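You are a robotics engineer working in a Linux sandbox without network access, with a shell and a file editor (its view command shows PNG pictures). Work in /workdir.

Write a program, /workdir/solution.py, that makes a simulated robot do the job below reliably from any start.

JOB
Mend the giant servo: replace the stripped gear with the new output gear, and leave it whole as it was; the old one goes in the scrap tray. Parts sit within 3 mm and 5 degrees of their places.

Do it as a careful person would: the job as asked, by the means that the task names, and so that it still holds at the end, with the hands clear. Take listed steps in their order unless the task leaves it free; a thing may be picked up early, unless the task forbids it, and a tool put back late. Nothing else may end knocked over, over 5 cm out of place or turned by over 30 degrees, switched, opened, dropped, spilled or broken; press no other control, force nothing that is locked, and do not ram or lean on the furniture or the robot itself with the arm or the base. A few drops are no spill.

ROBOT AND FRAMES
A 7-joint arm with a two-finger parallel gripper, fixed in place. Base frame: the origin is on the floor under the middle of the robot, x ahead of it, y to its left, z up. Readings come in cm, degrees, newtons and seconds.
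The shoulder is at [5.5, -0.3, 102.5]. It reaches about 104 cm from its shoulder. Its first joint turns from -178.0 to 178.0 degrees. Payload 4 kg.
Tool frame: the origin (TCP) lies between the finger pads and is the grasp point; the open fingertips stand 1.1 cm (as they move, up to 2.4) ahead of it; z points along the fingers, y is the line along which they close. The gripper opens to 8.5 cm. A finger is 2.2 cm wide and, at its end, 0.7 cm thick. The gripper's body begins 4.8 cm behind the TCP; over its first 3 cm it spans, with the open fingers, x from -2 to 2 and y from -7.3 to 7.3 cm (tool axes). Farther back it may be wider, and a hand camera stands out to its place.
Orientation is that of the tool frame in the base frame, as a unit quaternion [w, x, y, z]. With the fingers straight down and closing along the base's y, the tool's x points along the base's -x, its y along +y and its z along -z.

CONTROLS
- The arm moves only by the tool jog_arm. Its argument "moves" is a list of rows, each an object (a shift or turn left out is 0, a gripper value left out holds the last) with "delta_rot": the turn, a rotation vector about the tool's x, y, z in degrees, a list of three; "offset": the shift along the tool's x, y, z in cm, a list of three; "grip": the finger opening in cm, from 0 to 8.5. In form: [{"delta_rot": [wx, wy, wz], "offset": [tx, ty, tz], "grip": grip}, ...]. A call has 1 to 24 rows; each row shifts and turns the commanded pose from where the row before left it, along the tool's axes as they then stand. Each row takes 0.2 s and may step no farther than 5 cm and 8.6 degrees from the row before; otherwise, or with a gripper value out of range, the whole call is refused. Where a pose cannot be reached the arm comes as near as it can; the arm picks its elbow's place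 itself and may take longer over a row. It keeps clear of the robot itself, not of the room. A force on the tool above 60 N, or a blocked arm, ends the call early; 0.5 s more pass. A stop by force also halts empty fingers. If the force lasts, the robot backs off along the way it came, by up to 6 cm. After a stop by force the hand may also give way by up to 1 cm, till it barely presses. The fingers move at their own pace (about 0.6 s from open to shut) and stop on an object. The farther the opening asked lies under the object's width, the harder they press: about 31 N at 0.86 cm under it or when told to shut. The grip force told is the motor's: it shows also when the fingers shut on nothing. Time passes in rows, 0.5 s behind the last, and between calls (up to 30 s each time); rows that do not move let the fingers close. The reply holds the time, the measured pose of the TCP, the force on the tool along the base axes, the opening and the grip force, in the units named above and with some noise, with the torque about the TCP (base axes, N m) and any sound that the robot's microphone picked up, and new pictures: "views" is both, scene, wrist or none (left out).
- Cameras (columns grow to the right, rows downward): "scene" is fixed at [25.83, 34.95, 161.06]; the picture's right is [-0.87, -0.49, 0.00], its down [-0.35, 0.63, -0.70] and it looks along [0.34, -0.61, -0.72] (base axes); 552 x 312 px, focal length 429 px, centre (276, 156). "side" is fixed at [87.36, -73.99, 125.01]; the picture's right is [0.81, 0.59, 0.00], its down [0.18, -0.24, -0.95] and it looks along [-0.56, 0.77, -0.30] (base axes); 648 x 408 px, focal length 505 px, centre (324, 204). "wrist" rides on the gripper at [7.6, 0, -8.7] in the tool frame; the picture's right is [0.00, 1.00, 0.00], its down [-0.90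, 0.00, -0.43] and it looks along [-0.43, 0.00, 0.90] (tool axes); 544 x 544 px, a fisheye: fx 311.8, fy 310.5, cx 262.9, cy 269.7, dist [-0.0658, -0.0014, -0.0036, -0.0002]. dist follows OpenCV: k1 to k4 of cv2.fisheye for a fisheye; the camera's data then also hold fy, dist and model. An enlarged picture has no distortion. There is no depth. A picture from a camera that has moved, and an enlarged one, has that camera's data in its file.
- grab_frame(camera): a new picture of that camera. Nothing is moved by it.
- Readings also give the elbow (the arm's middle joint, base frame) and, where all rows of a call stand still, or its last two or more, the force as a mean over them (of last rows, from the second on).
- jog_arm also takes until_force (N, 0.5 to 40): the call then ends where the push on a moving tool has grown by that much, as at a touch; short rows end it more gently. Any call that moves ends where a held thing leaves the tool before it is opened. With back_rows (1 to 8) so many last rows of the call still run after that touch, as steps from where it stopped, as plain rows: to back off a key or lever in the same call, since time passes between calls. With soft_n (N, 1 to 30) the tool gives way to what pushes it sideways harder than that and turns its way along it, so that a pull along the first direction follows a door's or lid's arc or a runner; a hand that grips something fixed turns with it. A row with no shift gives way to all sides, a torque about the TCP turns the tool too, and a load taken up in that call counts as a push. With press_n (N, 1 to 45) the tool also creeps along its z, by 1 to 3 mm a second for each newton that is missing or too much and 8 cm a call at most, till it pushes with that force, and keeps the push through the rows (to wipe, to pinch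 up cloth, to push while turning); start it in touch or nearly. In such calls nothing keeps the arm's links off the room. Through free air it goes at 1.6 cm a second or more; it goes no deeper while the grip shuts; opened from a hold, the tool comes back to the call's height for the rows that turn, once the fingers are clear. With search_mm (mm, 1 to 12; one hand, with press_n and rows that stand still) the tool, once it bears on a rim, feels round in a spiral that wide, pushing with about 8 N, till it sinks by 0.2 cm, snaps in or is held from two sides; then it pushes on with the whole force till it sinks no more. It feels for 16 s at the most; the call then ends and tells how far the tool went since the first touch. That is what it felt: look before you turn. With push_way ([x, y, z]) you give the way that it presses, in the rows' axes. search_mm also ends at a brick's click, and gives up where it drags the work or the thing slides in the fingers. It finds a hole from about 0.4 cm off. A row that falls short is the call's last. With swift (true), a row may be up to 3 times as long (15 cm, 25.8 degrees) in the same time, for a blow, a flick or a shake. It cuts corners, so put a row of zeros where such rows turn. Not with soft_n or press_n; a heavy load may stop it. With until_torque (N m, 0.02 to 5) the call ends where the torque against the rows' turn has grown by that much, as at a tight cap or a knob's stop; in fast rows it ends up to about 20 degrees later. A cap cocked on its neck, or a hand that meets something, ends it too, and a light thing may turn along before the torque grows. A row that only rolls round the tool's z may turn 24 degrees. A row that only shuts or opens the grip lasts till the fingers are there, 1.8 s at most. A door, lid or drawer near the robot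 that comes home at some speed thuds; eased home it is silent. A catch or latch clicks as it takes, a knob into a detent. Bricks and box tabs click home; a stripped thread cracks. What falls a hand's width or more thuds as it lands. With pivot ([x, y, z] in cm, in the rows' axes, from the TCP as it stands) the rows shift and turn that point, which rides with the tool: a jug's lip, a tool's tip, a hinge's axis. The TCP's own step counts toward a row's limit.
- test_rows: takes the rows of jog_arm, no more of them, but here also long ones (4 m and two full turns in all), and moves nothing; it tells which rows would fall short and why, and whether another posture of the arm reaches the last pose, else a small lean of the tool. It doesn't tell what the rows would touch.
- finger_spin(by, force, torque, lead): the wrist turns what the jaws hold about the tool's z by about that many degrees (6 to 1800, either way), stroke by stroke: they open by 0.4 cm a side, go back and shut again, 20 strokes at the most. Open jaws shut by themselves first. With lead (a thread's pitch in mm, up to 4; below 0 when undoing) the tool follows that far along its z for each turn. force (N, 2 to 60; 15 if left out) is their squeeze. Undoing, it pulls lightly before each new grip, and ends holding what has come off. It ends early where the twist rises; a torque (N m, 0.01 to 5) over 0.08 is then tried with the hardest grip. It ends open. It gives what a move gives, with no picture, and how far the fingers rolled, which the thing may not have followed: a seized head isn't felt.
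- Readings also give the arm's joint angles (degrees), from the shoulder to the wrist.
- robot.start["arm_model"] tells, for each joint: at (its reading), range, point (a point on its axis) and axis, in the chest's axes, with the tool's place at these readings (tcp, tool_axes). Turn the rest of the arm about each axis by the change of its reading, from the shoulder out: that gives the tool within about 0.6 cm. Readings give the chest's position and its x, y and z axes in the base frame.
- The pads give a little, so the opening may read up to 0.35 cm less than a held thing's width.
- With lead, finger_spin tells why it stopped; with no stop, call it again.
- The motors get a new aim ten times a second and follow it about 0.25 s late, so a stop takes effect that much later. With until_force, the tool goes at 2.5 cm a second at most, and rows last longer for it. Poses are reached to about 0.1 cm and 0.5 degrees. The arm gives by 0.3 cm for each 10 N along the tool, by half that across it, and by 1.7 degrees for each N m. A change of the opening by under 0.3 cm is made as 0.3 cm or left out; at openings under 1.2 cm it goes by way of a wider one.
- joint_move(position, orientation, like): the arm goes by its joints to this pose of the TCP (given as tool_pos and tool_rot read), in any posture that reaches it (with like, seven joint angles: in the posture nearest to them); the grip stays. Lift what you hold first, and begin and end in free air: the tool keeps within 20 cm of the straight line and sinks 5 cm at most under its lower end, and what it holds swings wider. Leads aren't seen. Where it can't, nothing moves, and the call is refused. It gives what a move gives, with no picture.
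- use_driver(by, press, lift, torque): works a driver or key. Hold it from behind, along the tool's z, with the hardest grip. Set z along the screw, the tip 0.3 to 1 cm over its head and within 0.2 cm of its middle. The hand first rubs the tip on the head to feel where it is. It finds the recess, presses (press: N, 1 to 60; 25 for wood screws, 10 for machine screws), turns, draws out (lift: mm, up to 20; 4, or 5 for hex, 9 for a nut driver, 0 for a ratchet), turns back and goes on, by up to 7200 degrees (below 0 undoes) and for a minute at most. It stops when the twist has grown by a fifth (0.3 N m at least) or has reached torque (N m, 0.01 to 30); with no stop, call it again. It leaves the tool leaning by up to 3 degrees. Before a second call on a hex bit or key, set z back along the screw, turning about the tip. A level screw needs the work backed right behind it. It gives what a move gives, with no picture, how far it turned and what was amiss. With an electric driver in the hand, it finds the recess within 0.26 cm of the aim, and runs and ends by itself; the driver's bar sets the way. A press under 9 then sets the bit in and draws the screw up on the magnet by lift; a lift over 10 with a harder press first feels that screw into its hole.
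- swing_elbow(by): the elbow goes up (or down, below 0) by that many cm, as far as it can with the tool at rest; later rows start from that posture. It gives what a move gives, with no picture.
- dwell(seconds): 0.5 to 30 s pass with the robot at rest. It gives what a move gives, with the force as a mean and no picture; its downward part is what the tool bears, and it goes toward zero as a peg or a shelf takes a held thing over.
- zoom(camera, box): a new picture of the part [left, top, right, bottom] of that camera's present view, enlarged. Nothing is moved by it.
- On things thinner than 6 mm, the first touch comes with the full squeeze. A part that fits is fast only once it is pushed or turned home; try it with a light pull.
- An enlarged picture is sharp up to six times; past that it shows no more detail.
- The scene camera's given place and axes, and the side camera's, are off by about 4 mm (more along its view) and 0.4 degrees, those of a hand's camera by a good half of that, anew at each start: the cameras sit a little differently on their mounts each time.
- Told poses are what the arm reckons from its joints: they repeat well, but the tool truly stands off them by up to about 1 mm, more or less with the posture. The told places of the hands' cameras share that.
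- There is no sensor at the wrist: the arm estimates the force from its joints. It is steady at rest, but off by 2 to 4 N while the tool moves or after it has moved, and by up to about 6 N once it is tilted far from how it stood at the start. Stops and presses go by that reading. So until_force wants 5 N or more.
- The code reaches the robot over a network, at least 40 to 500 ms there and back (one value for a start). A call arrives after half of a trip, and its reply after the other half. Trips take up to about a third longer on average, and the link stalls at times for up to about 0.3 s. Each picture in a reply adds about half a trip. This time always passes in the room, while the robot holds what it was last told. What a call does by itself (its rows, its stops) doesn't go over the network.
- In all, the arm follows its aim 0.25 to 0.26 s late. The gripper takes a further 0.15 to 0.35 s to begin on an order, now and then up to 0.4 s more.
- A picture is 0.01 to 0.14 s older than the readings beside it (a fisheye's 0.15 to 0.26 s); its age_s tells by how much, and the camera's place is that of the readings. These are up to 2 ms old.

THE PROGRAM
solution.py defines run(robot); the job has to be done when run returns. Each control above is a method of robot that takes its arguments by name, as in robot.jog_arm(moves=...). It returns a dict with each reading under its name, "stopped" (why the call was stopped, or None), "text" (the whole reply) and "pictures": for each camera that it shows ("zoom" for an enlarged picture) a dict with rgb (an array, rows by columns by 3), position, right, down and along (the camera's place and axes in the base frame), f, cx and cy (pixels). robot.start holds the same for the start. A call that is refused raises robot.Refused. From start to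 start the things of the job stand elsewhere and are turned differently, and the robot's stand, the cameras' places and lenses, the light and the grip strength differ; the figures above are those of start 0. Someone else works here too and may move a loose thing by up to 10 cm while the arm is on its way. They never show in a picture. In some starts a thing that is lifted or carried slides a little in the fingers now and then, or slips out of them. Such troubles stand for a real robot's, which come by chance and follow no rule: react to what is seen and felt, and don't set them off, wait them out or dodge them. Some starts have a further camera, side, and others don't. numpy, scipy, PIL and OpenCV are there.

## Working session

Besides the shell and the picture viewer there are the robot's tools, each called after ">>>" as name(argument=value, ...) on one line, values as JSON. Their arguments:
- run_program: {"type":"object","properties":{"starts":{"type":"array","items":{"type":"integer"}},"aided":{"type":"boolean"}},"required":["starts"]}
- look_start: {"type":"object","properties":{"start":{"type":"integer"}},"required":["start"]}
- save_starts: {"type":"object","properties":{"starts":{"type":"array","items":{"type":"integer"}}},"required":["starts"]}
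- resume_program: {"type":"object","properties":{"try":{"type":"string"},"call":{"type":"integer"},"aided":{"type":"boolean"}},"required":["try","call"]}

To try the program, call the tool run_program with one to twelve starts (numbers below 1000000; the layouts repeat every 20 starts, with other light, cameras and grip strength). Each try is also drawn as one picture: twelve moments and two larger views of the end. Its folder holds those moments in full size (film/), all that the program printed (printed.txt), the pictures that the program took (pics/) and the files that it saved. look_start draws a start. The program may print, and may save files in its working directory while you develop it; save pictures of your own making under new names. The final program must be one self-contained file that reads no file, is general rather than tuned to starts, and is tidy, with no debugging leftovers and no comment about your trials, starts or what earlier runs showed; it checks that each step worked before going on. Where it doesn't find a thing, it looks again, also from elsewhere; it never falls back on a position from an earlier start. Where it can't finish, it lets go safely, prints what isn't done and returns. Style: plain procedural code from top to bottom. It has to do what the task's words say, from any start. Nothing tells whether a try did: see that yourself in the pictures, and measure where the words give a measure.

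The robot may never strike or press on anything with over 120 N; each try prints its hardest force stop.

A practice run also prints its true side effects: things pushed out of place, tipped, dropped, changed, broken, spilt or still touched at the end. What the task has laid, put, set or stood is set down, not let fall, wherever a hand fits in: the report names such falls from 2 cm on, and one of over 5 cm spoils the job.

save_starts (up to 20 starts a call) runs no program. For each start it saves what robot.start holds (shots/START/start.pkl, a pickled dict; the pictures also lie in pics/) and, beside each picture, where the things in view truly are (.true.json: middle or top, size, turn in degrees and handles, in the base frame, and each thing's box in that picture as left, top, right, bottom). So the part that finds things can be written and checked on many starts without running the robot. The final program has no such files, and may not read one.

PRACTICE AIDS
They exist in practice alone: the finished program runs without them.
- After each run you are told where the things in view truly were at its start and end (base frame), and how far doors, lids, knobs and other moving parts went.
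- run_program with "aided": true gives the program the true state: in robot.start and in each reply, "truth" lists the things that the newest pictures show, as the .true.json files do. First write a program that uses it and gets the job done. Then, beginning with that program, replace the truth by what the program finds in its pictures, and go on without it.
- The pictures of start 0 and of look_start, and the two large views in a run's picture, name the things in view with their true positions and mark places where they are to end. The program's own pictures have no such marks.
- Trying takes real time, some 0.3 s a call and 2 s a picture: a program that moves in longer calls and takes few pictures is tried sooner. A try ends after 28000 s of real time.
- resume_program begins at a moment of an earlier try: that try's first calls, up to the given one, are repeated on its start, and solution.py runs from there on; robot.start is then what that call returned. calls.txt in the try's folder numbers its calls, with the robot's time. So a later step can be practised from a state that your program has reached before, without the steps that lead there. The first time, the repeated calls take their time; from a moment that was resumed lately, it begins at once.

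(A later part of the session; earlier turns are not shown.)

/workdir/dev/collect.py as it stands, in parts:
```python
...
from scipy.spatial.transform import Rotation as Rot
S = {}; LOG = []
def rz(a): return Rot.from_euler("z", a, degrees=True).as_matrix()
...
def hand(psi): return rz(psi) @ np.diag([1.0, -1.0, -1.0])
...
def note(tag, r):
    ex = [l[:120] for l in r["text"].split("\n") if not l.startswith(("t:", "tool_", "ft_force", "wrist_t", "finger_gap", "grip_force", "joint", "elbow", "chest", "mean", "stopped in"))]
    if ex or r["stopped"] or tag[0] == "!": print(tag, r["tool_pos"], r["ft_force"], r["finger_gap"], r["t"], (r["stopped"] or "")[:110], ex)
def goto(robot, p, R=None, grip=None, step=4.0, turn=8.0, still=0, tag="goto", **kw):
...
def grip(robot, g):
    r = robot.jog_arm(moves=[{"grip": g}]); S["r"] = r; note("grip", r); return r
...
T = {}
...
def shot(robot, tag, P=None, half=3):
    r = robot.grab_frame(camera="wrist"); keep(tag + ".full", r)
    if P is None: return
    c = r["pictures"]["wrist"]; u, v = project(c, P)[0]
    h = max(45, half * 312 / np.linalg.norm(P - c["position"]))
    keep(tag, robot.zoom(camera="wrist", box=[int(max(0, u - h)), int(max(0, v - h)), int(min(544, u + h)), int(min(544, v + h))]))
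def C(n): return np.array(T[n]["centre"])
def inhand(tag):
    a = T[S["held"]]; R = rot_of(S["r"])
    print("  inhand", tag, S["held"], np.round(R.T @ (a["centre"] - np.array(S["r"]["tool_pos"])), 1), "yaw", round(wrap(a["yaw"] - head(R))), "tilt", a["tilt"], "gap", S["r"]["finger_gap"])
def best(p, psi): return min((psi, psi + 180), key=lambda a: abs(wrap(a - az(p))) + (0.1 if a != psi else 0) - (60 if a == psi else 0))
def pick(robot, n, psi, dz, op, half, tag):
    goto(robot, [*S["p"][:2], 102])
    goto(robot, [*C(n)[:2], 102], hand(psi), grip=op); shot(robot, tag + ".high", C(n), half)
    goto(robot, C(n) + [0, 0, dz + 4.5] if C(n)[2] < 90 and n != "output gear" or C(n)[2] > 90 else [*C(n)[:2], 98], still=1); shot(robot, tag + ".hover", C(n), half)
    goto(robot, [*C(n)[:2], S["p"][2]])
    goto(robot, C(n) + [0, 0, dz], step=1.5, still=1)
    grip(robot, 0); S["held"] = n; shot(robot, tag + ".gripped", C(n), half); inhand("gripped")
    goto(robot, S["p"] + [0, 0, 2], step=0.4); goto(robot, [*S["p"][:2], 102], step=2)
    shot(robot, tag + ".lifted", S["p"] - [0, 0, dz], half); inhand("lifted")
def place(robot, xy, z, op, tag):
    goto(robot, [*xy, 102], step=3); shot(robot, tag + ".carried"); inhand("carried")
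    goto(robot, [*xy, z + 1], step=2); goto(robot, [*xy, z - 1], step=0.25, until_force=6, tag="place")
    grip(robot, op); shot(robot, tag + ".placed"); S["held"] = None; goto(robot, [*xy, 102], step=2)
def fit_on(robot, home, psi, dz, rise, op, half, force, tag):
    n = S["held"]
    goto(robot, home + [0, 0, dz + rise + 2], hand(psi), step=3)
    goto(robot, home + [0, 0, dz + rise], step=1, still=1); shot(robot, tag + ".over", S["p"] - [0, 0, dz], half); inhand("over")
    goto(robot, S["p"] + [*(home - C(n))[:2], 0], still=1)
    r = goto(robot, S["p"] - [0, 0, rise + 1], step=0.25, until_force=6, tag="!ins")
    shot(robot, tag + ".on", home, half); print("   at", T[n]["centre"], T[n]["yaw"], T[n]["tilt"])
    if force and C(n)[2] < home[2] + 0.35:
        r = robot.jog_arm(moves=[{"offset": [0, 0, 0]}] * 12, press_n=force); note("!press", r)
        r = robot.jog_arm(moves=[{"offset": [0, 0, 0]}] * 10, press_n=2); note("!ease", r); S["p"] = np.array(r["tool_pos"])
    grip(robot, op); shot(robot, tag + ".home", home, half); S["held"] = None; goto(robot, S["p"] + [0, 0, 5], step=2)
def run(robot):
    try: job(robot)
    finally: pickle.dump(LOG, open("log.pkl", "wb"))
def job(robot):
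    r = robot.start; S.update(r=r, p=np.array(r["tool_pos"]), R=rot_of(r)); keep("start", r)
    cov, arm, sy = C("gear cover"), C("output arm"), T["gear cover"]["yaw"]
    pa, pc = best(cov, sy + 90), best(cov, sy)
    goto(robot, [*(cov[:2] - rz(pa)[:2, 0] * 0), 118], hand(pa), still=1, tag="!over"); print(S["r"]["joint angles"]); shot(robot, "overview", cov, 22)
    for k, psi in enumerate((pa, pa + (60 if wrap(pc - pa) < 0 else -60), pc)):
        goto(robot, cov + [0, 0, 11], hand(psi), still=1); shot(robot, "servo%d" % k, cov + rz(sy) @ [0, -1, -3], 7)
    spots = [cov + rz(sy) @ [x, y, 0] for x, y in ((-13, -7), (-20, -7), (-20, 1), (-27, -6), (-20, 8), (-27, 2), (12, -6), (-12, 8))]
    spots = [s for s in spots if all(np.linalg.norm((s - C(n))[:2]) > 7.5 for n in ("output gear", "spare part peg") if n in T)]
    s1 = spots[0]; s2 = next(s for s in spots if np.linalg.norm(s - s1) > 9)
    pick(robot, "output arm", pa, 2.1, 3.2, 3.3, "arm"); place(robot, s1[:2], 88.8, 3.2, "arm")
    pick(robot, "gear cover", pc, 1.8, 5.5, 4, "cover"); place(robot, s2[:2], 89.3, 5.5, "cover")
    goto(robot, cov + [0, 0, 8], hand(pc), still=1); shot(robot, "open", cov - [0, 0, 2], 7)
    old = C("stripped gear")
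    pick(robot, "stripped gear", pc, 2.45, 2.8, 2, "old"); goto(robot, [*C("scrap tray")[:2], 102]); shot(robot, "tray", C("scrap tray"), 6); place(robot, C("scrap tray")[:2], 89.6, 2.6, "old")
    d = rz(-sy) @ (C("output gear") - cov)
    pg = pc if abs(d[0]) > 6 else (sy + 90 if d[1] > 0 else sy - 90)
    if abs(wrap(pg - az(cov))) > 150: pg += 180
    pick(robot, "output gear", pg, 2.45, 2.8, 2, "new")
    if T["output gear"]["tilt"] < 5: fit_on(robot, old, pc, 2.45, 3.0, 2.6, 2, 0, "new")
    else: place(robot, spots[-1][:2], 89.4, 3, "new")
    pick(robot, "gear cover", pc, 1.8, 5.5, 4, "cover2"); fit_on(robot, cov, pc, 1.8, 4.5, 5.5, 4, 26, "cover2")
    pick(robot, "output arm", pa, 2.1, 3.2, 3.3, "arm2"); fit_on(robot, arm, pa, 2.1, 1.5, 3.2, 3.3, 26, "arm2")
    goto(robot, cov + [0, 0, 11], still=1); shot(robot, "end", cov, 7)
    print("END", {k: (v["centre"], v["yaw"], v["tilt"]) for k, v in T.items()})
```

>>> run_program(starts=[1,4], aided=true)

```text
start 1: the program ran to its end; ended at 223 s after 176 calls; force stops 0; side effects: none; picture: runs/007_start1/film.png
truly, at the start (base frame, cm): output gear middle [61.1, 1.5, 86.7], turned 24.0 degrees; gear cover middle [54.0, -2.5, 92.5], turned -90.0 degrees; output arm middle [54.0, -4.1, 94.7], turned -90.0 degrees; scrap tray top [56.5, -16.0, 86.4], turned -90.0 degrees; spare part peg middle [56.5, 10.0, 87.2], turned -90.0 degrees; scrap tray middle [56.5, -16.0, 87.0], turned -90.0 degrees; vice jaw middle [40.0, -33.0, 93.0], slid to 0.0 (shut 0.0, open 8.0); vice screw bar middle [32.5, -33.0, 90.6], turned to 0.0 degrees (shut 0.0, open -200.0); bench scale tare button middle [68.9, -7.0, 87.9], slid to -0.0 (shut 0.0, open 0.2)
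truly, at the end (base frame, cm): output gear middle [54.0, -4.1, 93.0], turned -67.0 degrees; gear cover middle [54.0, -2.5, 92.5], turned -90.0 degrees; output arm middle [54.0, -4.1, 94.9], turned -91.0 degrees; stripped gear middle [56.5, -16.0, 87.1], turned -90.0 degrees; scrap tray top [56.5, -16.0, 86.4], turned -90.0 degrees; spare part peg middle [56.5, 10.0, 87.2], turned -90.0 degrees; scrap tray middle [56.5, -16.0, 87.0], turned -90.0 degrees; bench scale tare button middle [68.9, -7.0, 87.9], slid to -0.0 (shut 0.0, open 0.2); flux brush middle [68.8, -16.5, 86.4], turned 90.0 degrees; test servo lead middle [71.4, 11.8, 86.1]; bench scale middle [77.5, -1.5, 86.9], turned -90.0 degrees; green splitter board middle [75.0, -16.0, 86.7], turned -90.0 degrees; servo horn middle [71.9, 18.8, 90.1], turned to 20.0 degrees (shut -62.0, open 62.0); black test servo middle [71.5, 20.0, 87.9], turned -90.0 degrees; test servo plug middle [78.3, 12.5, 86.1], turned -37.0 degrees; soldering iron middle [77.7, -26.0, 90.3], turned -90.0 degrees
truly, parts that move: vice jaw slides from 0 (shut) to 80 (open) mm: 0 at the start, 0 to 0 on the way, 0 at the end; vice screw bar turns from 0 (shut) to -200 (open) degrees: 0 at the start, 0 to 0 on the way, 0 at the end; bench scale tare button slides from 0 (shut) to 2 (open) mm: -0 at the start, -0 to -0 on the way, -0 at the end; servo horn turns from -62 (shut) to 62 (open) degrees: 20 at the start, 20 to 20 on the way, 20 at the end; aileron trim knob turns from -90 (shut) to 90 (open) degrees: -0 at the start, -0 to -0 on the way, -0 at the end; tester knob turns from -120 (shut) to 120 (open) degrees: -0 at the start, -0 to -0 on the way, -0 at the end; aileron stick turns from 0 (shut) to 25 (open) degrees: 0 at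 the start, 0 to 0 on the way, 0 at the end; tester switch turns from -12 (shut) to 12 (open) degrees: -12 at the start, -12 to -12 on the way, -12 at the end
as much as was asked; the commanded pose now lies on the ro []
  inhand gripped gear cover [-0.1 -0.   1.8] yaw 0 tilt 0 gap 3.39
goto [53.98, -2.53, 96.28] [1.0, -0.5, -0.6] 3.39 65.2  ['heard: pop']
  inhand lifted gear cover [-0.  -0.   1.8] yaw 0 tilt 0 gap 3.39
  inhand carried gear cover [0.  0.1 1.8] yaw 0 tilt 0 gap 3.39
place [54.99, 17.46, 89.32] [1.3, -0.9, 0.3] 3.39 75.1 stopped in row 7: the force on the tool changed by as much as was asked; the commanded pose now lies on the ro []
  inhand gripped stripped gear [ 0.  -0.   2.5] yaw 0 tilt 1 gap 1.4
  inhand lifted stripped gear [0.  0.  2.6] yaw 0 tilt 1 gap 1.4
  inhand carried stripped gear [0.  0.  2.5] yaw 0 tilt 1 gap 1.4
place [56.47, -15.93, 89.57] [0.8, -0.7, 0.4] 1.4 108.3 stopped in row 7: the force on the tool changed by as much as was asked; the commanded pose now lies on the ro []
  inhand gripped output gear [ 0.  -0.1  2.5] yaw 23 tilt 1 gap 1.29
  inhand lifted output gear [-0.  -0.   2.6] yaw 23 tilt 1 gap 1.29
  inhand over output gear [-0.   0.   2.5] yaw 23 tilt 1 gap 1.29
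!ins [53.98, -4.1, 95.5] [1.0, -0.1, 1.6] 1.29 143.2 stopped in row 15: the force on the tool changed by as much as was asked; the commanded pose now lies on the r []
   at [54.0, -4.1, 93.0] -67.0 0
  inhand gripped gear cover [-0.1 -0.   1.8] yaw 0 tilt 0 gap 3.39
  inhand lifted gear cover [-0.1  0.   1.9] yaw 0 tilt 0 gap 3.39
  inhand over gear cover [-0.1 -0.1  1.8] yaw 0 tilt 0 gap 3.39
!ins [53.97, -2.55, 94.45] [2.8, -0.2, 1.5] 3.39 177.2 stopped in row 20: the force on the tool changed by as much as was asked; the commanded pose now lies on the r []
   at [54.0, -2.5, 92.7] -90.0 0
!press [53.99, -2.57, 94.34] [-1.9, 2.7, 25.3] 3.39 181.6  ['heard: snap']
!ease [53.99, -2.57, 94.34] [2.1, 0.0, 3.2] 3.39 184.4  []
  inhand gripped output arm [ 0.  -0.1  1.9] yaw -86 tilt 1 gap 1.61
  inhand lifted output arm [-0.  -0.1  2. ] yaw -86 tilt 0 gap 1.61
  inhand over output arm [-0.1 -0.   2. ] yaw -86 tilt 0 gap 1.61
!ins [54.0, -4.13, 97.4] [1.7, -0.9, 0.3] 1.61 215.2 stopped in row 6: the force on the tool changed by as much as was asked; the commanded pose now lies on the ro []
   at [54.0, -4.1, 95.4] -86.0 0
END {'output gear': ([54.0, -4.1, 93.0], -67.0, 0), 'gear cover': ([54.0, -2.5, 92.5], -90.0, 0), 'output arm': ([54.0, -4.1, 94.9], -91.0, 0), 'spare part peg': ([56.5, 10.0, 87.2], -90.0, 0), 'scrap tray': ([56.5, -16.0, 87.0], -90.0, 0), 'stripped gear': ([56.5, -16.0, 87.1], -90.0, 0)}

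start 4: the program ran to its end; ended at 162 s after 173 calls; force stops 0; side effects: none; picture: runs/007_start4/film.png
truly, at the start (base frame, cm): output gear middle [55.1, 7.4, 87.0], turned 123.0 degrees; gear cover middle [64.0, 2.5, 92.5], turned -90.0 degrees; output arm middle [64.0, 0.9, 94.7], turned -90.0 degrees; scrap tray top [66.5, -11.0, 86.4], turned -90.0 degrees; vice jaw middle [50.0, -28.0, 93.0], slid to 0.0 (shut 0.0, open 8.0); vice screw bar middle [42.5, -28.0, 90.6], turned to 0.0 degrees (shut 0.0, open -200.0); scrap tray middle [66.5, -11.0, 87.0], turned -90.0 degrees; flux brush middle [78.8, -11.5, 86.4], turned 90.0 degrees
truly, at the end (base frame, cm): output gear middle [58.0, -9.5, 86.7], turned 112.0 degrees; gear cover middle [64.0, 2.5, 92.5], turned -90.0 degrees; output arm middle [64.0, 0.9, 94.7], turned -90.0 degrees; stripped gear middle [66.5, -11.0, 87.1], turned -90.0 degrees; scrap tray top [66.5, -11.0, 86.4], turned -90.0 degrees; spare part peg middle [66.5, 15.0, 87.2], turned -90.0 degrees; scrap tray middle [66.5, -11.0, 87.0], turned -90.0 degrees; bench scale tare button middle [78.9, -2.0, 87.9], slid to -0.0 (shut 0.0, open 0.2); flux brush middle [78.8, -11.5, 86.4], turned 90.0 degrees; test servo lead middle [81.4, 16.9, 86.1]; bench scale middle [87.5, 3.5, 86.9], turned -90.0 degrees; green splitter board middle [85.0, -11.0, 86.7], turned -90.0 degrees; servo horn middle [81.9, 23.9, 90.1], turned to 20.0 degrees (shut -62.0, open 62.0); black test servo middle [81.5, 25.0, 87.9], turned -90.0 degrees; test servo plug middle [88.3, 17.5, 86.1], turned -37.0 degrees; soldering iron middle [87.7, -21.0, 90.3], turned -90.0 degrees
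truly, parts that move: vice jaw slides from 0 (shut) to 80 (open) mm: 0 at the start, 0 to 0 on the way, 0 at the end; vice screw bar turns from 0 (shut) to -200 (open) degrees: 0 at the start, 0 to 0 on the way, 0 at the end; bench scale tare button slides from 0 (shut) to 2 (open) mm: -0 at the start, -0 to -0 on the way, -0 at the end; servo horn turns from -62 (shut) to 62 (open) degrees: 20 at the start, 20 to 20 on the way, 20 at the end; aileron trim knob turns from -90 (shut) to 90 (open) degrees: -0 at the start, -0 to -0 on the way, -0 at the end; tester knob turns from -120 (shut) to 120 (open) degrees: -0 at the start, -0 to -0 on the way, -0 at the end; tester switch turns from -12 (shut) to 12 (open) degrees: -12 at the start, -12 to -12 on the way, -12 at the end; aileron stick turns from 0 (shut) to 25 (open) degrees: 0 at the start, 0 to 0 on the way, 0 at the end
 [0.  0.  1.8] yaw 0 tilt 0 gap 3.41
goto [64.04, 2.55, 96.35] [0.1, -0.5, -1.5] 3.41 47.2  ['heard: pop']
  inhand lifted gear cover [0.  0.  1.9] yaw 0 tilt 0 gap 3.41
  inhand carried gear cover [0.1 0.  1.8] yaw 0 tilt 0 gap 3.41
place [65.01, 22.58, 89.32] [0.2, 0.2, 1.0] 3.41 54.6 stopped in row 7: the force on the tool changed by as much as was asked; the commanded pose now lies on the ro []
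  inhand gripped stripped gear [ 0.  -0.   2.5] yaw 0 tilt 0 gap 1.4
  inhand lifted stripped gear [0.  0.1 2.5] yaw 0 tilt 0 gap 1.4
  inhand carried stripped gear [0.  0.  2.5] yaw 0 tilt 0 gap 1.4
place [66.52, -11.03, 89.55] [-0.9, -1.5, 1.3] 1.4 76.7 stopped in row 7: the force on the tool changed by as much as was asked; the commanded pose now lies on the ro []
  inhand gripped output gear [ 0.  -0.   2.4] yaw 123 tilt 15 gap 1.35
  inhand lifted output gear [-0.   0.   2.4] yaw 123 tilt 15 gap 1.35
  inhand carried output gear [ 0.  -0.   2.5] yaw 123 tilt 15 gap 1.35
place [58.07, -9.61, 89.17] [0.6, -1.6, -1.5] 1.27 99.3 stopped in row 8: the force on the tool changed by as much as was asked; the commanded pose now lies on the ro []
  inhand gripped gear cover [0.1 0.  1.9] yaw 0 tilt 0 gap 3.41
  inhand lifted gear cover [0.1 0.  1.8] yaw 0 tilt 0 gap 3.41
  inhand over gear cover [0.1 0.1 1.8] yaw 0 tilt 0 gap 3.41
!ins [64.06, 2.6, 94.52] [-1.0, -1.4, 2.2] 3.41 124.6 stopped in row 19: the force on the tool changed by as much as was asked; the commanded pose now lies on the r []
   at [64.0, 2.5, 92.7] -90.0 0
!press [63.99, 2.64, 94.4] [-8.6, -0.6, 25.2] 3.41 127.8  ['heard: snap']
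!ease [64.0, 2.64, 94.4] [-3.1, -0.1, 1.7] 3.41 130.4  []
  inhand gripped output arm [-0.1 -0.   2. ] yaw -90 tilt 2 gap 1.61
  inhand lifted output arm [-0.1 -0.   2.1] yaw -90 tilt 2 gap 1.61
  inhand over output arm [-0.1 -0.   2. ] yaw -90 tilt 2 gap 1.61
!ins [64.13, 0.89, 96.88] [0.9, -0.5, 0.1] 1.61 152.5 stopped in row 9: the force on the tool changed by as much as was asked; the commanded pose now lies on the ro []
   at [64.0, 0.9, 94.9] -90.0 2
!press [64.13, 0.86, 96.38] [-6.3, -1.9, 26.6] 1.61 155.8  ['heard: snap']
!ease [64.15, 0.86, 96.37] [2.1, -1.4, 1.7] 1.61 158.3  []
END {'output gear': ([58.0, -9.5, 86.7], 112.0, 0), 'gear cover': ([64.0, 2.5, 92.5], -90.0, 0), 'output arm': ([64.0, 0.9, 94.7], -90.0, 0), 'scrap tray': ([66.5, -11.0, 87.0], -90.0, 0), 'spare part peg': ([66.5, 15.0, 87.2], -90.0, 0), 'stripped gear': ([66.5, -11.0, 87.1], -90.0, 0)}
```

```bash
cd /workdir; ls -la runs/007_start1 | head -20; python3 - <<'EOF'
s=open('dev/collect.py').read()
s=s.replace('S = {}; LOG = []','''S = {}; LOG = []; NOTES = []
def print(*a): NOTES.append(" ".join(str(x) for x in a))''')
s=s.replace('''finally: pickle.dump(LOG, open("log.pkl", "wb"))''','''finally:
        pickle.dump(LOG, open("log.pkl", "wb")); open("notes.txt", "w").write("\\n".join(NOTES) + "\\n")''')
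s=s.replace('''def pick(robot, n, psi, dz, op, half, tag):
''','''def pick(robot, n, psi, dz, op, half, tag):
    off = -1.6 * rz(psi)[:, 0] if n == "output arm" else np.zeros(3)
''')
s=s.replace('''    goto(robot, [*C(n)[:2], S["p"][2]])
    goto(robot, C(n) + [0, 0, dz], step=1.5, still=1)''','''    goto(robot, [*(C(n) + off)[:2], S["p"][2]])
    goto(robot, C(n) + off + [0, 0, dz], step=1.5, still=1)''')
s=s.replace('''shot(robot, tag + ".lifted", S["p"] - [0, 0, dz], half)''','''shot(robot, tag + ".lifted", S["p"] - off - [0, 0, dz], half)''')
a=s.index('def fit_on'); b=s.index('def run(')
s=s[:a]+'''def fit_on(robot, home, psi, dz, rise, op, half, force, tag):
    n = S["held"]
    off = -1.6 * rz(psi)[:, 0] if n == "output arm" else np.zeros(3)
    goto(robot, home + off + [0, 0, dz + rise + 2], hand(psi), step=3)
    goto(robot, home + off + [0, 0, dz + rise], step=1, still=1); shot(robot, tag + ".over", S["p"] - off - [0, 0, dz], half); inhand("over")
    if np.linalg.norm((home - C(n))[:2]) > 1.5: raise SystemExit
    goto(robot, S["p"] + [*(home - C(n))[:2], 0], still=1)
    r = goto(robot, S["p"] - [0, 0, rise + 1], step=0.25, until_force=6, tag="!ins")
    shot(robot, tag + ".on", home, half); print("   at", T[n]["centre"], T[n]["yaw"], T[n]["tilt"])
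    grip(robot, op); S["held"] = None
    top = home[2] + (0.65 if n == "output arm" else 1.55)
    goto(robot, [*S["p"][:2], top + 4.2], step=2); shot(robot, tag + ".loose", home, half)
    if force and C(n)[2] < home[2] + 0.35:
        goto(robot, [*home[:2], top + 4.2], grip=0 if n == "output arm" else 1.3, still=3)
        goto(robot, [*home[:2], top + 2], step=0.25, until_force=6, tag="!touch")
        for f in (14, 18, 22, 26, 30, 34):
            r = robot.jog_arm(moves=[{"offset": [0, 0, 0]}] * 6, press_n=f); note("!press%d" % f, r)
            if "snap" in r["text"]: break
        r = robot.jog_arm(moves=[{"offset": [0, 0, 0]}] * 10, press_n=2); note("!ease", r); S["p"] = np.array(r["tool_pos"]); S["r"] = r
        goto(robot, [*home[:2], top + 6], step=2)
    grip(robot, 8.5); shot(robot, tag + ".home", home, half)
'''+s[b:]
s=s.replace('''    pick(robot, "output gear", pg, 2.45, 2.8, 2, "new")
    if T["output gear"]["tilt"] < 5: fit_on(robot, old, pc, 2.45, 3.0, 2.6, 2, 0, "new")
    else: place(robot, spots[-1][:2], 89.4, 3, "new")
''','''    pick(robot, "output gear", pg, 2.45, 3.6, 2, "new")
    if T["output gear"]["tilt"] > 4:
        s3 = next(s for s in spots if np.linalg.norm(s - s1) > 6.9 and np.linalg.norm(s - s2) > 6.9)
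        place(robot, s3[:2], 89.4, 3, "new"); pick(robot, "output gear", pg, 2.45, 3.6, 2, "new3")
    if T["output gear"]["tilt"] < 5: fit_on(robot, old, pc, 2.45, 3.0, 2.6, 2, 0, "new")
    else: place(robot, s3[:2], 89.4, 3, "new")
''')
s=s.replace('''    try: job(robot)
''','''    try: job(robot)
    except SystemExit: print("LOST")
''')
open('dev/collect.py','w').write(s)
EOF
cp dev/collect.py solution.py
```

```text
total 78540
drwxr-xr-x 4 agent agent     4096 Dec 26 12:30 .
drwxr-xr-x 9 agent agent     4096 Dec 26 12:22 ..
-rw-r--r-- 1 agent agent     3347 Jan  1  1970 calls.txt
drwxr-xr-x 2 agent agent     4096 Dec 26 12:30 film
-rw-r--r-- 1 agent agent  1562647 Jan  1  1970 film.png
-rw-r--r-- 1 agent agent 78818065 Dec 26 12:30 log.pkl
drwxr-xr-x 2 agent agent    12288 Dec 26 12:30 pics
-rw-r--r-- 1 agent agent     3148 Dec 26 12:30 printed.txt
-rw-r--r-- 1 agent agent     8041 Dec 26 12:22 solution.py
```

>>> run_program(starts=[2,3,7,9,14,16,18,19], aided=true)

```text
start 2: the program crashed; ended at 184 s after 163 calls; force stops 0; side effects: none; picture: runs/008_start2/film.png
truly, at the start (base frame, cm): output gear middle [52.0, 20.5, 86.7], turned -44.0 degrees; gear cover middle [54.0, 2.5, 92.5], turned -90.0 degrees; output arm middle [54.0, 0.9, 94.7], turned -90.0 degrees; scrap tray top [56.5, -11.0, 86.4], turned -90.0 degrees; spare part peg middle [56.5, 15.0, 87.2], turned -90.0 degrees; scrap tray middle [56.5, -11.0, 87.0], turned -90.0 degrees
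truly, at the end (base frame, cm): output gear middle [54.0, 0.9, 93.0], turned -44.0 degrees; gear cover middle [54.0, 2.5, 92.5], turned -90.0 degrees; output arm middle [48.9, 24.0, 86.6], turned -86.0 degrees; stripped gear middle [56.4, -11.0, 87.1], turned -90.0 degrees; scrap tray top [56.5, -11.0, 86.4], turned -90.0 degrees; spare part peg middle [56.5, 15.0, 87.2], turned -90.0 degrees; black test servo middle [71.5, 25.0, 87.9], turned -90.0 degrees; servo horn middle [71.9, 23.8, 90.1], turned to 20.0 degrees (shut -62.0, open 62.0); aileron trim knob middle [73.2, 39.5, 91.0], turned to -0.0 degrees (shut -90.0, open 90.0); test servo lead middle [71.4, 16.8, 86.1]; aileron stick middle [79.2, 40.4, 92.5], turned to 0.0 degrees (shut 0.0, open 25.0); radio transmitter middle [78.6, 45.0, 88.5], turned -90.0 degrees; tester switch middle [82.3, 27.9, 88.9], turned to -12.0 degrees (shut -12.0, open 12.0); tester knob middle [82.3, 24.8, 89.4], turned to -0.0 degrees (shut -120.0, open 120.0); servo tester middle [83.0, 25.0, 87.7], turned -90.0 degrees; flap lever middle [77.9, 49.6, 92.2], turned to -25.0 degrees (shut -25.0, open 25.0)
truly, parts that move: bench scale tare button slides from 0 (shut) to 2 (open) mm: -0 at the start, -0 to -0 on the way, -0 at the end; servo horn turns from -62 (shut) to 62 (open) degrees: 20 at the start, 20 to 20 on the way, 20 at the end; vice jaw slides from 0 (shut) to 80 (open) mm: 0 at the start, 0 to 0 on the way, 0 at the end; aileron trim knob turns from -90 (shut) to 90 (open) degrees: -0 at the start, -0 to -0 on the way, -0 at the end; aileron stick turns from 0 (shut) to 25 (open) degrees: 0 at the start, 0 to 0 on the way, 0 at the end; tester switch turns from -12 (shut) to 12 (open) degrees: -12 at the start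, -12 to -12 on the way, -12 at the end; tester knob turns from -120 (shut) to 120 (open) degrees: -0 at the start, -0 to -0 on the way, -0 at the end; flap lever turns from -25 (shut) to 25 (open) degrees: -25 at the start, -25 to -25 on the way, -25 at the end
Traceback (most recent call last):
  File "solution.py", line 103, in run
    try: job(robot)
         ~~~^^^^^^^
  File "solution.py", line 132, in job
    pick(robot, "output arm", pa, 2.1, 3.2, 3.3, "arm2"); fit_on(robot, arm, pa, 2.1, 1.5, 3.2, 3.3, 26, "arm2")
    ~~~~^^^^^^^^^^^^^^^^^^^^^^^^^^^^^^^^^^^^^^^^^^^^^^^^
  File "solution.py", line 71, in pick
    goto(robot, C(n) + [0, 0, dz + 4.5] if C(n)[2] < 90 and n != "output gear" or C(n)[2] > 90 else [*C(n)[:2], 98], still=1); shot(robot, tag + ".hover", C(n), half)
                                                                                                                               ~~~~^^^^^^^^^^^^^^^^^^^^^^^^^^^^^^^^^^^
  File "solution.py", line 57, in shot
    r = robot.grab_frame(camera="wrist"); keep(tag + ".full", r)
                                          ~~~~^^^^^^^^^^^^^^^^^^
  File "solution.py", line 54, in keep
    if o and a["name"] != S.get("held") and (np.linalg.norm(np.subtract(o["centre"], a["centre"])) > 0.25 or abs(o["tilt"] - a["tilt"]) > 3): print("MOVED", tag, a["name"], o["centre"], o["yaw"], o["tilt"], "->", a["centre"], a["yaw"], a["tilt"], r["t"])
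                                                                                                                                                                                                                                                       ~^^^^^
KeyError: 't'

start 3: the program ran to its end; ended at 219 s after 196 calls; force stops 0; side effects: none; picture: runs/008_start3/film.png
truly, at the start (base frame, cm): output gear middle [49.6, -1.2, 86.7], turned -110.0 degrees; gear cover middle [54.0, -12.5, 92.5], turned -90.0 degrees; output arm middle [54.0, -14.1, 94.7], turned -90.0 degrees; scrap tray top [56.5, -26.0, 86.4], turned -90.0 degrees; spare part peg middle [56.5, 0.0, 87.2], turned -90.0 degrees
truly, at the end (base frame, cm): output gear middle [54.0, -14.1, 93.0], turned -112.0 degrees; gear cover middle [54.0, -12.5, 92.5], turned -90.0 degrees; output arm middle [54.0, -14.1, 94.7], turned -90.0 degrees; stripped gear middle [56.5, -26.1, 87.1], turned -90.0 degrees; scrap tray top [56.5, -26.0, 86.4], turned -90.0 degrees; spare part peg middle [56.5, 0.0, 87.2], turned -90.0 degrees; scrap tray middle [56.5, -26.0, 87.0], turned -90.0 degrees; bench scale tare button middle [68.9, -17.0, 87.9], slid to -0.0 (shut 0.0, open 0.2); flux brush middle [68.8, -26.5, 86.4], turned 90.0 degrees; test servo lead middle [71.4, 1.8, 86.1]; bench scale middle [77.5, -11.5, 86.9], turned -90.0 degrees; green splitter board middle [75.0, -26.0, 86.7], turned -90.0 degrees; servo horn middle [71.9, 8.8, 90.1], turned to 20.0 degrees (shut -62.0, open 62.0); black test servo middle [71.5, 10.0, 87.9], turned -90.0 degrees; test servo plug middle [78.3, 2.5, 86.1], turned -37.0 degrees; soldering iron middle [77.7, -36.0, 90.3], turned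 -90.0 degrees
truly, parts that move: bench scale tare button slides from 0 (shut) to 2 (open) mm: -0 at the start, -0 to -0 on the way, -0 at the end; vice jaw slides from 0 (shut) to 80 (open) mm: 0 at the start, 0 to 0 on the way, 0 at the end; servo horn turns from -62 (shut) to 62 (open) degrees: 20 at the start, 20 to 20 on the way, 20 at the end; aileron trim knob turns from -90 (shut) to 90 (open) degrees: -0 at the start, -0 to -0 on the way, -0 at the end; tester knob turns from -120 (shut) to 120 (open) degrees: -0 at the start, -0 to -0 on the way, -0 at the end; tester switch turns from -12 (shut) to 12 (open) degrees: -12 at the start, -12 to -12 on the way, -12 at the end; aileron stick turns from 0 (shut) to 25 (open) degrees: 0 at the start, 0 to 0 on the way, 0 at the end

start 7: the program crashed; ended at 79 s after 65 calls; force stops 0; side effects: none; picture: runs/008_start7/film.png
truly, at the start (base frame, cm): output gear middle [47.9, -48.4, 86.9], turned 147.0 degrees; gear cover middle [52.0, -43.5, 92.5], turned 135.0 degrees; output arm middle [50.8, -42.4, 94.7], turned 135.0 degrees; scrap tray top [40.7, -35.7, 86.4], turned 135.0 degrees; soldering iron middle [18.6, -43.6, 90.3], turned 135.0 degrees; solder reel middle [14.6, -35.1, 87.2], turned 155.0 degrees; fume fan switch middle [0.2, -55.3, 99.9], turned to -12.0 degrees (shut -12.0, open 12.0); brass wool middle [8.7, -41.9, 87.8], slid to -0.0 (shut 0.0, open 1.2); soldering iron cord middle [8.5, -38.5, 86.7]; iron stand middle [18.7, -43.5, 88.6], turned 135.0 degrees; brass wool tin middle [8.7, -41.9, 87.2], turned 135.0 degrees; green splitter board middle [27.6, -48.8, 86.7], turned 135.0 degrees; fan rotor middle [3.1, -58.0, 93.4], turned to 0.0 degrees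 (shut 0.0, open 360.0); flux brush middle [31.6, -44.1, 86.4], turned -45.0 degrees; flux jar lid middle [21.4, -56.1, 88.4], turned 135.0 degrees; fume fan middle [3.0, -58.1, 92.8], turned 135.0 degrees
truly, at the end (base frame, cm): output gear middle [47.9, -48.4, 86.9], turned 147.0 degrees; gear cover middle [57.7, -58.5, 88.0], turned -35.0 degrees; output arm middle [60.4, -46.1, 86.6], turned 120.0 degrees; stripped gear middle [50.8, -42.4, 93.0], turned 135.0 degrees; scrap tray top [40.7, -35.7, 86.4], turned 135.0 degrees; spare part peg middle [59.0, -54.1, 87.2], turned 135.0 degrees; scrap tray middle [40.7, -35.7, 87.0], turned 135.0 degrees; bench scale tare button middle [38.3, -50.8, 87.9], slid to -0.0 (shut 0.0, open 0.2); flux brush middle [31.6, -44.1, 86.4], turned -45.0 degrees; test servo lead middle [49.8, -65.9, 86.1]; bench scale middle [36.1, -60.8, 86.9], turned 135.0 degrees; green splitter board middle [27.6, -48.8, 86.7], turned 135.0 degrees; servo horn middle [54.4, -71.2, 90.1], turned to 20.0 degrees (shut -62.0, open 62.0); black test servo middle [55.5, -71.8, 87.9], turned 135.0 degrees; test servo plug middle [45.4, -71.3, 86.1], turned -172.0 degrees; soldering iron middle [18.6, -43.6, 90.3], turned 135.0 degrees
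truly, parts that move: fume fan switch turns from -12 (shut) to 12 (open) degrees: -12 at the start, -12 to -12 on the way, -12 at the end; brass wool slides from 0 (shut) to 12 (open) mm: -0 at the start, -0 to -0 on the way, -0 at the end; fan rotor turns from 0 (shut) to 360 (open) degrees: 0 at the start, 0 to 0 on the way, 0 at the end; bench scale tare button slides from 0 (shut) to 2 (open) mm: -0 at the start, -0 to -0 on the way, -0 at the end; vice jaw slides from 0 (shut) to 80 (open) mm: 0 at the start, 0 to 0 on the way, 0 at the end; servo horn turns from -62 (shut) to 62 (open) degrees: 20 at the start, 20 to 20 on the way, 20 at the end; tester knob turns from -120 (shut) to 120 (open) degrees: -0 at the start, -0 to -0 on the way, -0 at the end
Traceback (most recent call last):
  File "solution.py", line 103, in run
    try: job(robot)
         ~~~^^^^^^^
  File "solution.py", line 119, in job
    goto(robot, cov + [0, 0, 8], hand(pc), still=1); shot(robot, "open", cov - [0, 0, 2], 7)
                                                     ~~~~^^^^^^^^^^^^^^^^^^^^^^^^^^^^^^^^^^^
  File "solution.py", line 57, in shot
    r = robot.grab_frame(camera="wrist"); keep(tag + ".full", r)
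                                          ~~~~^^^^^^^^^^^^^^^^^^
  File "solution.py", line 54, in keep
    if o and a["name"] != S.get("held") and (np.linalg.norm(np.subtract(o["centre"], a["centre"])) > 0.25 or abs(o["tilt"] - a["tilt"]) > 3): print("MOVED", tag, a["name"], o["centre"], o["yaw"], o["tilt"], "->", a["centre"], a["yaw"], a["tilt"], r["t"])
                                                                                                                                                                                                                                                       ~^^^^^
KeyError: 't'

start 9: the program ran to its end; ended at 202 s after 197 calls; force stops 0; side effects: none; picture: runs/008_start9/film.png
truly, at the start (base frame, cm): output gear middle [56.7, -11.2, 87.3], turned 4.0 degrees; gear cover middle [64.0, -12.5, 92.5], turned -90.0 degrees; output arm middle [64.0, -14.1, 94.7], turned -90.0 degrees; scrap tray top [66.5, -26.0, 86.4], turned -90.0 degrees
truly, at the end (base frame, cm): output gear middle [64.0, -14.1, 93.0], turned -86.0 degrees; gear cover middle [64.0, -12.5, 92.5], turned -90.0 degrees; output arm middle [64.0, -14.1, 94.7], turned -89.0 degrees; stripped gear middle [66.4, -26.0, 87.1], turned -90.0 degrees; scrap tray top [66.5, -26.0, 86.4], turned -90.0 degrees; spare part peg middle [66.5, 0.0, 87.2], turned -90.0 degrees; scrap tray middle [66.5, -26.0, 87.0], turned -90.0 degrees; bench scale tare button middle [78.9, -17.0, 87.9], slid to -0.0 (shut 0.0, open 0.2); flux brush middle [78.8, -26.5, 86.4], turned 90.0 degrees; test servo lead middle [81.4, 1.8, 86.1]; bench scale middle [87.5, -11.5, 86.9], turned -90.0 degrees; green splitter board middle [85.0, -26.0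, 86.7], turned -90.0 degrees; servo horn middle [81.9, 8.8, 90.1], turned to 20.0 degrees (shut -62.0, open 62.0); black test servo middle [81.5, 10.0, 87.9], turned -90.0 degrees; test servo plug middle [88.3, 2.5, 86.1], turned -37.0 degrees; soldering iron middle [87.7, -36.0, 90.3], turned -90.0 degrees
truly, parts that move: bench scale tare button slides from 0 (shut) to 2 (open) mm: -0 at the start, -0 to -0 on the way, -0 at the end; servo horn turns from -62 (shut) to 62 (open) degrees: 20 at the start, 20 to 20 on the way, 20 at the end; vice jaw slides from 0 (shut) to 80 (open) mm: 0 at the start, 0 to 0 on the way, 0 at the end; aileron trim knob turns from -90 (shut) to 90 (open) degrees: -0 at the start, -0 to -0 on the way, -0 at the end; tester knob turns from -120 (shut) to 120 (open) degrees: -0 at the start, -0 to -0 on the way, -0 at the end; tester switch turns from -12 (shut) to 12 (open) degrees: -12 at the start, -12 to -12 on the way, -12 at the end; aileron stick turns from 0 (shut) to 25 (open) degrees: 0 at the start, 0 to 0 on the way, 0 at the end; vice screw bar turns from 0 (shut) to -200 (open) degrees: 0 at the start, 0 to 0 on the way, 0 at the end

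start 14: the program crashed; ended at 172 s after 184 calls; force stops 0; side effects: none; picture: runs/008_start14/film.png
truly, at the start (base frame, cm): output gear middle [67.9, -3.4, 87.3], turned 67.0 degrees; gear cover middle [64.0, -2.5, 92.5], turned -90.0 degrees; output arm middle [64.0, -4.1, 94.7], turned -90.0 degrees; scrap tray top [66.5, -16.0, 86.4], turned -90.0 degrees; spare part peg middle [66.5, 10.0, 87.2], turned -90.0 degrees
truly, at the end (base frame, cm): output gear middle [64.0, -4.1, 93.0], turned -22.0 degrees; gear cover middle [64.0, -2.5, 92.5], turned -90.0 degrees; output arm middle [64.0, -4.1, 94.9], turned -91.0 degrees; stripped gear middle [66.5, -16.0, 87.1], turned -90.0 degrees; scrap tray top [66.5, -16.0, 86.4], turned -90.0 degrees; scrap tray middle [66.5, -16.0, 87.0], turned -90.0 degrees; spare part peg middle [66.5, 10.0, 87.2], turned -90.0 degrees; bench scale tare button middle [78.9, -7.0, 87.9], slid to -0.0 (shut 0.0, open 0.2); flux brush middle [78.8, -16.5, 86.4], turned 90.0 degrees; test servo lead middle [81.4, 11.8, 86.1]; bench scale middle [87.5, -1.5, 86.9], turned -90.0 degrees; green splitter board middle [85.0, -16.0, 86.7], turned -90.0 degrees; servo horn middle [81.9, 18.8, 90.1], turned to 20.0 degrees (shut -62.0, open 62.0); vice jaw middle [50.0, -33.0, 93.0], slid to 0.0 (shut 0.0, open 8.0); soldering iron middle [87.7, -26.0, 90.3], turned -90.0 degrees; black test servo middle [81.5, 20.0, 87.9], turned -90.0 degrees
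truly, parts that move: bench scale tare button slides from 0 (shut) to 2 (open) mm: -0 at the start, -0 to -0 on the way, -0 at the end; servo horn turns from -62 (shut) to 62 (open) degrees: 20 at the start, 20 to 20 on the way, 20 at the end; vice jaw slides from 0 (shut) to 80 (open) mm: 0 at the start, 0 to 0 on the way, 0 at the end; aileron trim knob turns from -90 (shut) to 90 (open) degrees: -0 at the start, -0 to -0 on the way, -0 at the end; tester knob turns from -120 (shut) to 120 (open) degrees: -0 at the start, -0 to -0 on the way, -0 at the end; tester switch turns from -12 (shut) to 12 (open) degrees: -12 at the start, -12 to -12 on the way, -12 at the end; aileron stick turns from 0 (shut) to 25 (open) degrees: 0 at the start, 0 to 0 on the way, 0 at the end
Traceback (most recent call last):
  File "solution.py", line 103, in run
    try: job(robot)
         ~~~^^^^^^^
  File "solution.py", line 132, in job
    pick(robot, "output arm", pa, 2.1, 3.2, 3.3, "arm2"); fit_on(robot, arm, pa, 2.1, 1.5, 3.2, 3.3, 26, "arm2")
                                                          ~~~~~~^^^^^^^^^^^^^^^^^^^^^^^^^^^^^^^^^^^^^^^^^^^^^^^^
  File "solution.py", line 92, in fit_on
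    goto(robot, [*S["p"][:2], top + 4.2], step=2); shot(robot, tag + ".loose", home, half)
                                                   ~~~~^^^^^^^^^^^^^^^^^^^^^^^^^^^^^^^^^^^
  File "solution.py", line 57, in shot
    r = robot.grab_frame(camera="wrist"); keep(tag + ".full", r)
                                          ~~~~^^^^^^^^^^^^^^^^^^
  File "solution.py", line 54, in keep
    if o and a["name"] != S.get("held") and (np.linalg.norm(np.subtract(o["centre"], a["centre"])) > 0.25 or abs(o["tilt"] - a["tilt"]) > 3): print("MOVED", tag, a["name"], o["centre"], o["yaw"], o["tilt"], "->", a["centre"], a["yaw"], a["tilt"], r["t"])
                                                                                                                                                                                                                                                       ~^^^^^
KeyError: 't'

start 16: the program crashed; ended at 113 s after 124 calls; force stops 0; side effects: none; picture: runs/008_start16/film.png
truly, at the start (base frame, cm): output gear middle [76.3, 9.4, 86.7], turned -86.0 degrees; gear cover middle [69.0, -7.5, 92.5], turned -90.0 degrees; output arm middle [69.0, -9.1, 94.7], turned -90.0 degrees; scrap tray top [67.9, -18.7, 86.4], turned 5.0 degrees
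truly, at the end (base frame, cm): output gear middle [69.0, -9.1, 93.0], turned -86.0 degrees; gear cover middle [69.0, 15.9, 87.5], turned -89.0 degrees; output arm middle [63.5, 5.5, 86.6], turned -90.0 degrees; stripped gear middle [68.0, -18.7, 87.1], turned -90.0 degrees; scrap tray top [68.0, -18.7, 86.4], turned 5.0 degrees; spare part peg middle [71.5, 5.0, 87.2], turned -90.0 degrees; black test servo middle [86.5, 15.0, 87.9], turned -90.0 degrees; servo horn middle [86.9, 13.9, 90.1], turned to 20.0 degrees (shut -62.0, open 62.0); aileron trim knob middle [88.2, 29.5, 91.0], turned to -0.0 degrees (shut -90.0, open 90.0); test servo lead middle [86.4, 6.9, 86.1]; aileron stick middle [94.2, 30.4, 92.5], turned to 0.0 degrees (shut 0.0, open 25.0); radio transmitter middle [93.6, 35.0, 88.5], turned -90.0 degrees; tester switch middle [97.3, 17.9, 88.9], turned to -12.0 degrees (shut -12.0, open 12.0); tester knob middle [97.3, 14.8, 89.4], turned to -0.0 degrees (shut -120.0, open 120.0); servo tester middle [98.0, 15.0, 87.7], turned -90.0 degrees; flap lever middle [92.9, 39.6, 92.2], turned to -25.0 degrees (shut -25.0, open 25.0)
truly, parts that move: bench scale tare button slides from 0 (shut) to 2 (open) mm: -0 at the start, -0 to -0 on the way, -0 at the end; servo horn turns from -62 (shut) to 62 (open) degrees: 20 at the start, 20 to 20 on the way, 20 at the end; vice jaw slides from 0 (shut) to 80 (open) mm: 0 at the start, 0 to 0 on the way, 0 at the end; tester knob turns from -120 (shut) to 120 (open) degrees: -0 at the start, -0 to -0 on the way, -0 at the end; tester switch turns from -12 (shut) to 12 (open) degrees: -12 at the start, -12 to -12 on the way, -12 at the end; aileron trim knob turns from -90 (shut) to 90 (open) degrees: -0 at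 the start, -0 to -0 on the way, -0 at the end; flap lever turns from -25 (shut) to 25 (open) degrees: -25 at the start, -25 to -25 on the way, -25 at the end; aileron stick turns from 0 (shut) to 25 (open) degrees: 0 at the start, 0 to 0 on the way, 0 at the end
Traceback (most recent call last):
  File "solution.py", line 103, in run
    try: job(robot)
         ~~~^^^^^^^
  File "solution.py", line 131, in job
    pick(robot, "gear cover", pc, 1.8, 5.5, 4, "cover2"); fit_on(robot, cov, pc, 1.8, 4.5, 5.5, 4, 26, "cover2")
    ~~~~^^^^^^^^^^^^^^^^^^^^^^^^^^^^^^^^^^^^^^^^^^^^^^^^
  File "solution.py", line 71, in pick
    goto(robot, C(n) + [0, 0, dz + 4.5] if C(n)[2] < 90 and n != "output gear" or C(n)[2] > 90 else [*C(n)[:2], 98], still=1); shot(robot, tag + ".hover", C(n), half)
                                                                                                                               ~~~~^^^^^^^^^^^^^^^^^^^^^^^^^^^^^^^^^^^
  File "solution.py", line 57, in shot
    r = robot.grab_frame(camera="wrist"); keep(tag + ".full", r)
                                          ~~~~^^^^^^^^^^^^^^^^^^
  File "solution.py", line 54, in keep
    if o and a["name"] != S.get("held") and (np.linalg.norm(np.subtract(o["centre"], a["centre"])) > 0.25 or abs(o["tilt"] - a["tilt"]) > 3): print("MOVED", tag, a["name"], o["centre"], o["yaw"], o["tilt"], "->", a["centre"], a["yaw"], a["tilt"], r["t"])
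                                                                                                                                                                                                                                                       ~^^^^^
KeyError: 't'

start 18: the program crashed; ended at 198 s after 207 calls; force stops 0; side effects: none; picture: runs/008_start18/film.png
truly, at the start (base frame, cm): output gear middle [56.8, -14.9, 87.0], turned -133.0 degrees; gear cover middle [64.0, -7.5, 92.5], turned -90.0 degrees; output arm middle [64.0, -9.1, 94.7], turned -90.0 degrees; scrap tray top [66.5, -21.0, 86.4], turned -90.0 degrees; spare part peg middle [66.5, 5.0, 87.2], turned -90.0 degrees
truly, at the end (base frame, cm): output gear middle [64.0, -9.1, 93.0], turned -131.0 degrees; gear cover middle [64.0, -7.5, 92.5], turned -90.0 degrees; output arm middle [64.0, -9.1, 94.9], turned -89.0 degrees; stripped gear middle [66.5, -21.1, 87.1], turned -90.0 degrees; scrap tray top [66.5, -21.0, 86.4], turned -90.0 degrees; scrap tray middle [66.5, -21.0, 87.0], turned -90.0 degrees; spare part peg middle [66.5, 5.0, 87.2], turned -90.0 degrees; bench scale tare button middle [78.9, -12.0, 87.9], slid to -0.0 (shut 0.0, open 0.2); flux brush middle [78.8, -21.5, 86.4], turned 90.0 degrees; test servo lead middle [81.4, 6.8, 86.1]; bench scale middle [87.5, -6.5, 86.9], turned -90.0 degrees; green splitter board middle [85.0, -21.0, 86.7], turned -90.0 degrees; servo horn middle [81.9, 13.8, 90.1], turned to 20.0 degrees (shut -62.0, open 62.0); vice jaw middle [49.9, -38.0, 93.0], slid to 0.0 (shut 0.0, open 8.0); soldering iron middle [87.7, -31.0, 90.3], turned -90.0 degrees; black test servo middle [81.5, 15.0, 87.9], turned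 -90.0 degrees
truly, parts that move: bench scale tare button slides from 0 (shut) to 2 (open) mm: -0 at the start, -0 to -0 on the way, -0 at the end; servo horn turns from -62 (shut) to 62 (open) degrees: 20 at the start, 20 to 20 on the way, 20 at the end; vice jaw slides from 0 (shut) to 80 (open) mm: 0 at the start, 0 to 0 on the way, 0 at the end; aileron trim knob turns from -90 (shut) to 90 (open) degrees: -0 at the start, -0 to -0 on the way, -0 at the end; tester knob turns from -120 (shut) to 120 (open) degrees: -0 at the start, -0 to -0 on the way, -0 at the end; aileron stick turns from 0 (shut) to 25 (open) degrees: 0 at the start, 0 to 0 on the way, 0 at the end; tester switch turns from -12 (shut) to 12 (open) degrees: -12 at the start, -12 to -12 on the way, -12 at the end; vice screw bar turns from 0 (shut) to -200 (open) degrees: 0 at the start, 0 to 0 on the way, 0 at the end
Traceback (most recent call last):
  File "solution.py", line 103, in run
    try: job(robot)
         ~~~^^^^^^^
  File "solution.py", line 132, in job
    pick(robot, "output arm", pa, 2.1, 3.2, 3.3, "arm2"); fit_on(robot, arm, pa, 2.1, 1.5, 3.2, 3.3, 26, "arm2")
                                                          ~~~~~~^^^^^^^^^^^^^^^^^^^^^^^^^^^^^^^^^^^^^^^^^^^^^^^^
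  File "solution.py", line 92, in fit_on
    goto(robot, [*S["p"][:2], top + 4.2], step=2); shot(robot, tag + ".loose", home, half)
                                                   ~~~~^^^^^^^^^^^^^^^^^^^^^^^^^^^^^^^^^^^
  File "solution.py", line 57, in shot
    r = robot.grab_frame(camera="wrist"); keep(tag + ".full", r)
                                          ~~~~^^^^^^^^^^^^^^^^^^
  File "solution.py", line 54, in keep
    if o and a["name"] != S.get("held") and (np.linalg.norm(np.subtract(o["centre"], a["centre"])) > 0.25 or abs(o["tilt"] - a["tilt"]) > 3): print("MOVED", tag, a["name"], o["centre"], o["yaw"], o["tilt"], "->", a["centre"], a["yaw"], a["tilt"], r["t"])
                                                                                                                                                                                                                                                       ~^^^^^
KeyError: 't'

start 19: the program ran to its end; ended at 94 s after 107 calls; force stops 0; side effects: none; picture: runs/008_start19/film.png
truly, at the start (base frame, cm): output gear middle [57.0, 14.1, 87.2], turned 134.0 degrees; gear cover middle [54.0, -2.5, 92.5], turned -90.0 degrees; output arm middle [54.0, -4.1, 94.7], turned -90.0 degrees; scrap tray top [56.5, -16.0, 86.4], turned -90.0 degrees; spare part peg middle [52.8, 13.7, 87.2], turned -56.0 degrees
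truly, at the end (base frame, cm): output gear middle [57.0, 13.9, 86.7], turned 157.0 degrees; gear cover middle [48.0, -14.6, 87.5], turned -90.0 degrees; output arm middle [49.6, 24.5, 86.6], turned -90.0 degrees; stripped gear middle [56.4, -16.0, 87.1], turned -90.0 degrees; scrap tray top [56.5, -16.0, 86.4], turned -90.0 degrees; scrap tray middle [56.5, -16.0, 87.0], turned -90.0 degrees; bench scale tare button middle [68.9, -7.0, 87.9], slid to -0.0 (shut 0.0, open 0.2); spare part peg middle [52.7, 13.7, 87.2], turned -57.0 degrees; flux brush middle [68.8, -16.5, 86.4], turned 90.0 degrees; bench scale middle [77.5, -1.5, 86.9], turned -90.0 degrees; test servo lead middle [71.4, 11.9, 86.1]; green splitter board middle [75.0, -16.0, 86.7], turned -90.0 degrees; soldering iron middle [77.7, -26.0, 90.3], turned -90.0 degrees; black test servo middle [71.5, 20.0, 87.9], turned -90.0 degrees; test servo plug middle [78.3, 12.5, 86.1], turned -37.0 degrees; vice jaw middle [40.0, -33.0, 93.0], slid to 0.0 (shut 0.0, open 8.0)
truly, parts that move: bench scale tare button slides from 0 (shut) to 2 (open) mm: -0 at the start, -0 to -0 on the way, -0 at the end; vice jaw slides from 0 (shut) to 80 (open) mm: 0 at the start, 0 to 0 on the way, 0 at the end; servo horn turns from -62 (shut) to 62 (open) degrees: 20 at the start, 20 to 20 on the way, 20 at the end; aileron trim knob turns from -90 (shut) to 90 (open) degrees: -0 at the start, -0 to -0 on the way, -0 at the end; aileron stick turns from 0 (shut) to 25 (open) degrees: 0 at the start, 0 to 0 on the way, 0 at the end; tester switch turns from -12 (shut) to 12 (open) degrees: -12 at the start, -12 to -12 on the way, -12 at the end; tester knob turns from -120 (shut) to 120 (open) degrees: -0 at the start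, -0 to -0 on the way, -0 at the end; flap lever turns from -25 (shut) to 25 (open) degrees: -25 at the start, -25 to -25 on the way, -25 at the end
```

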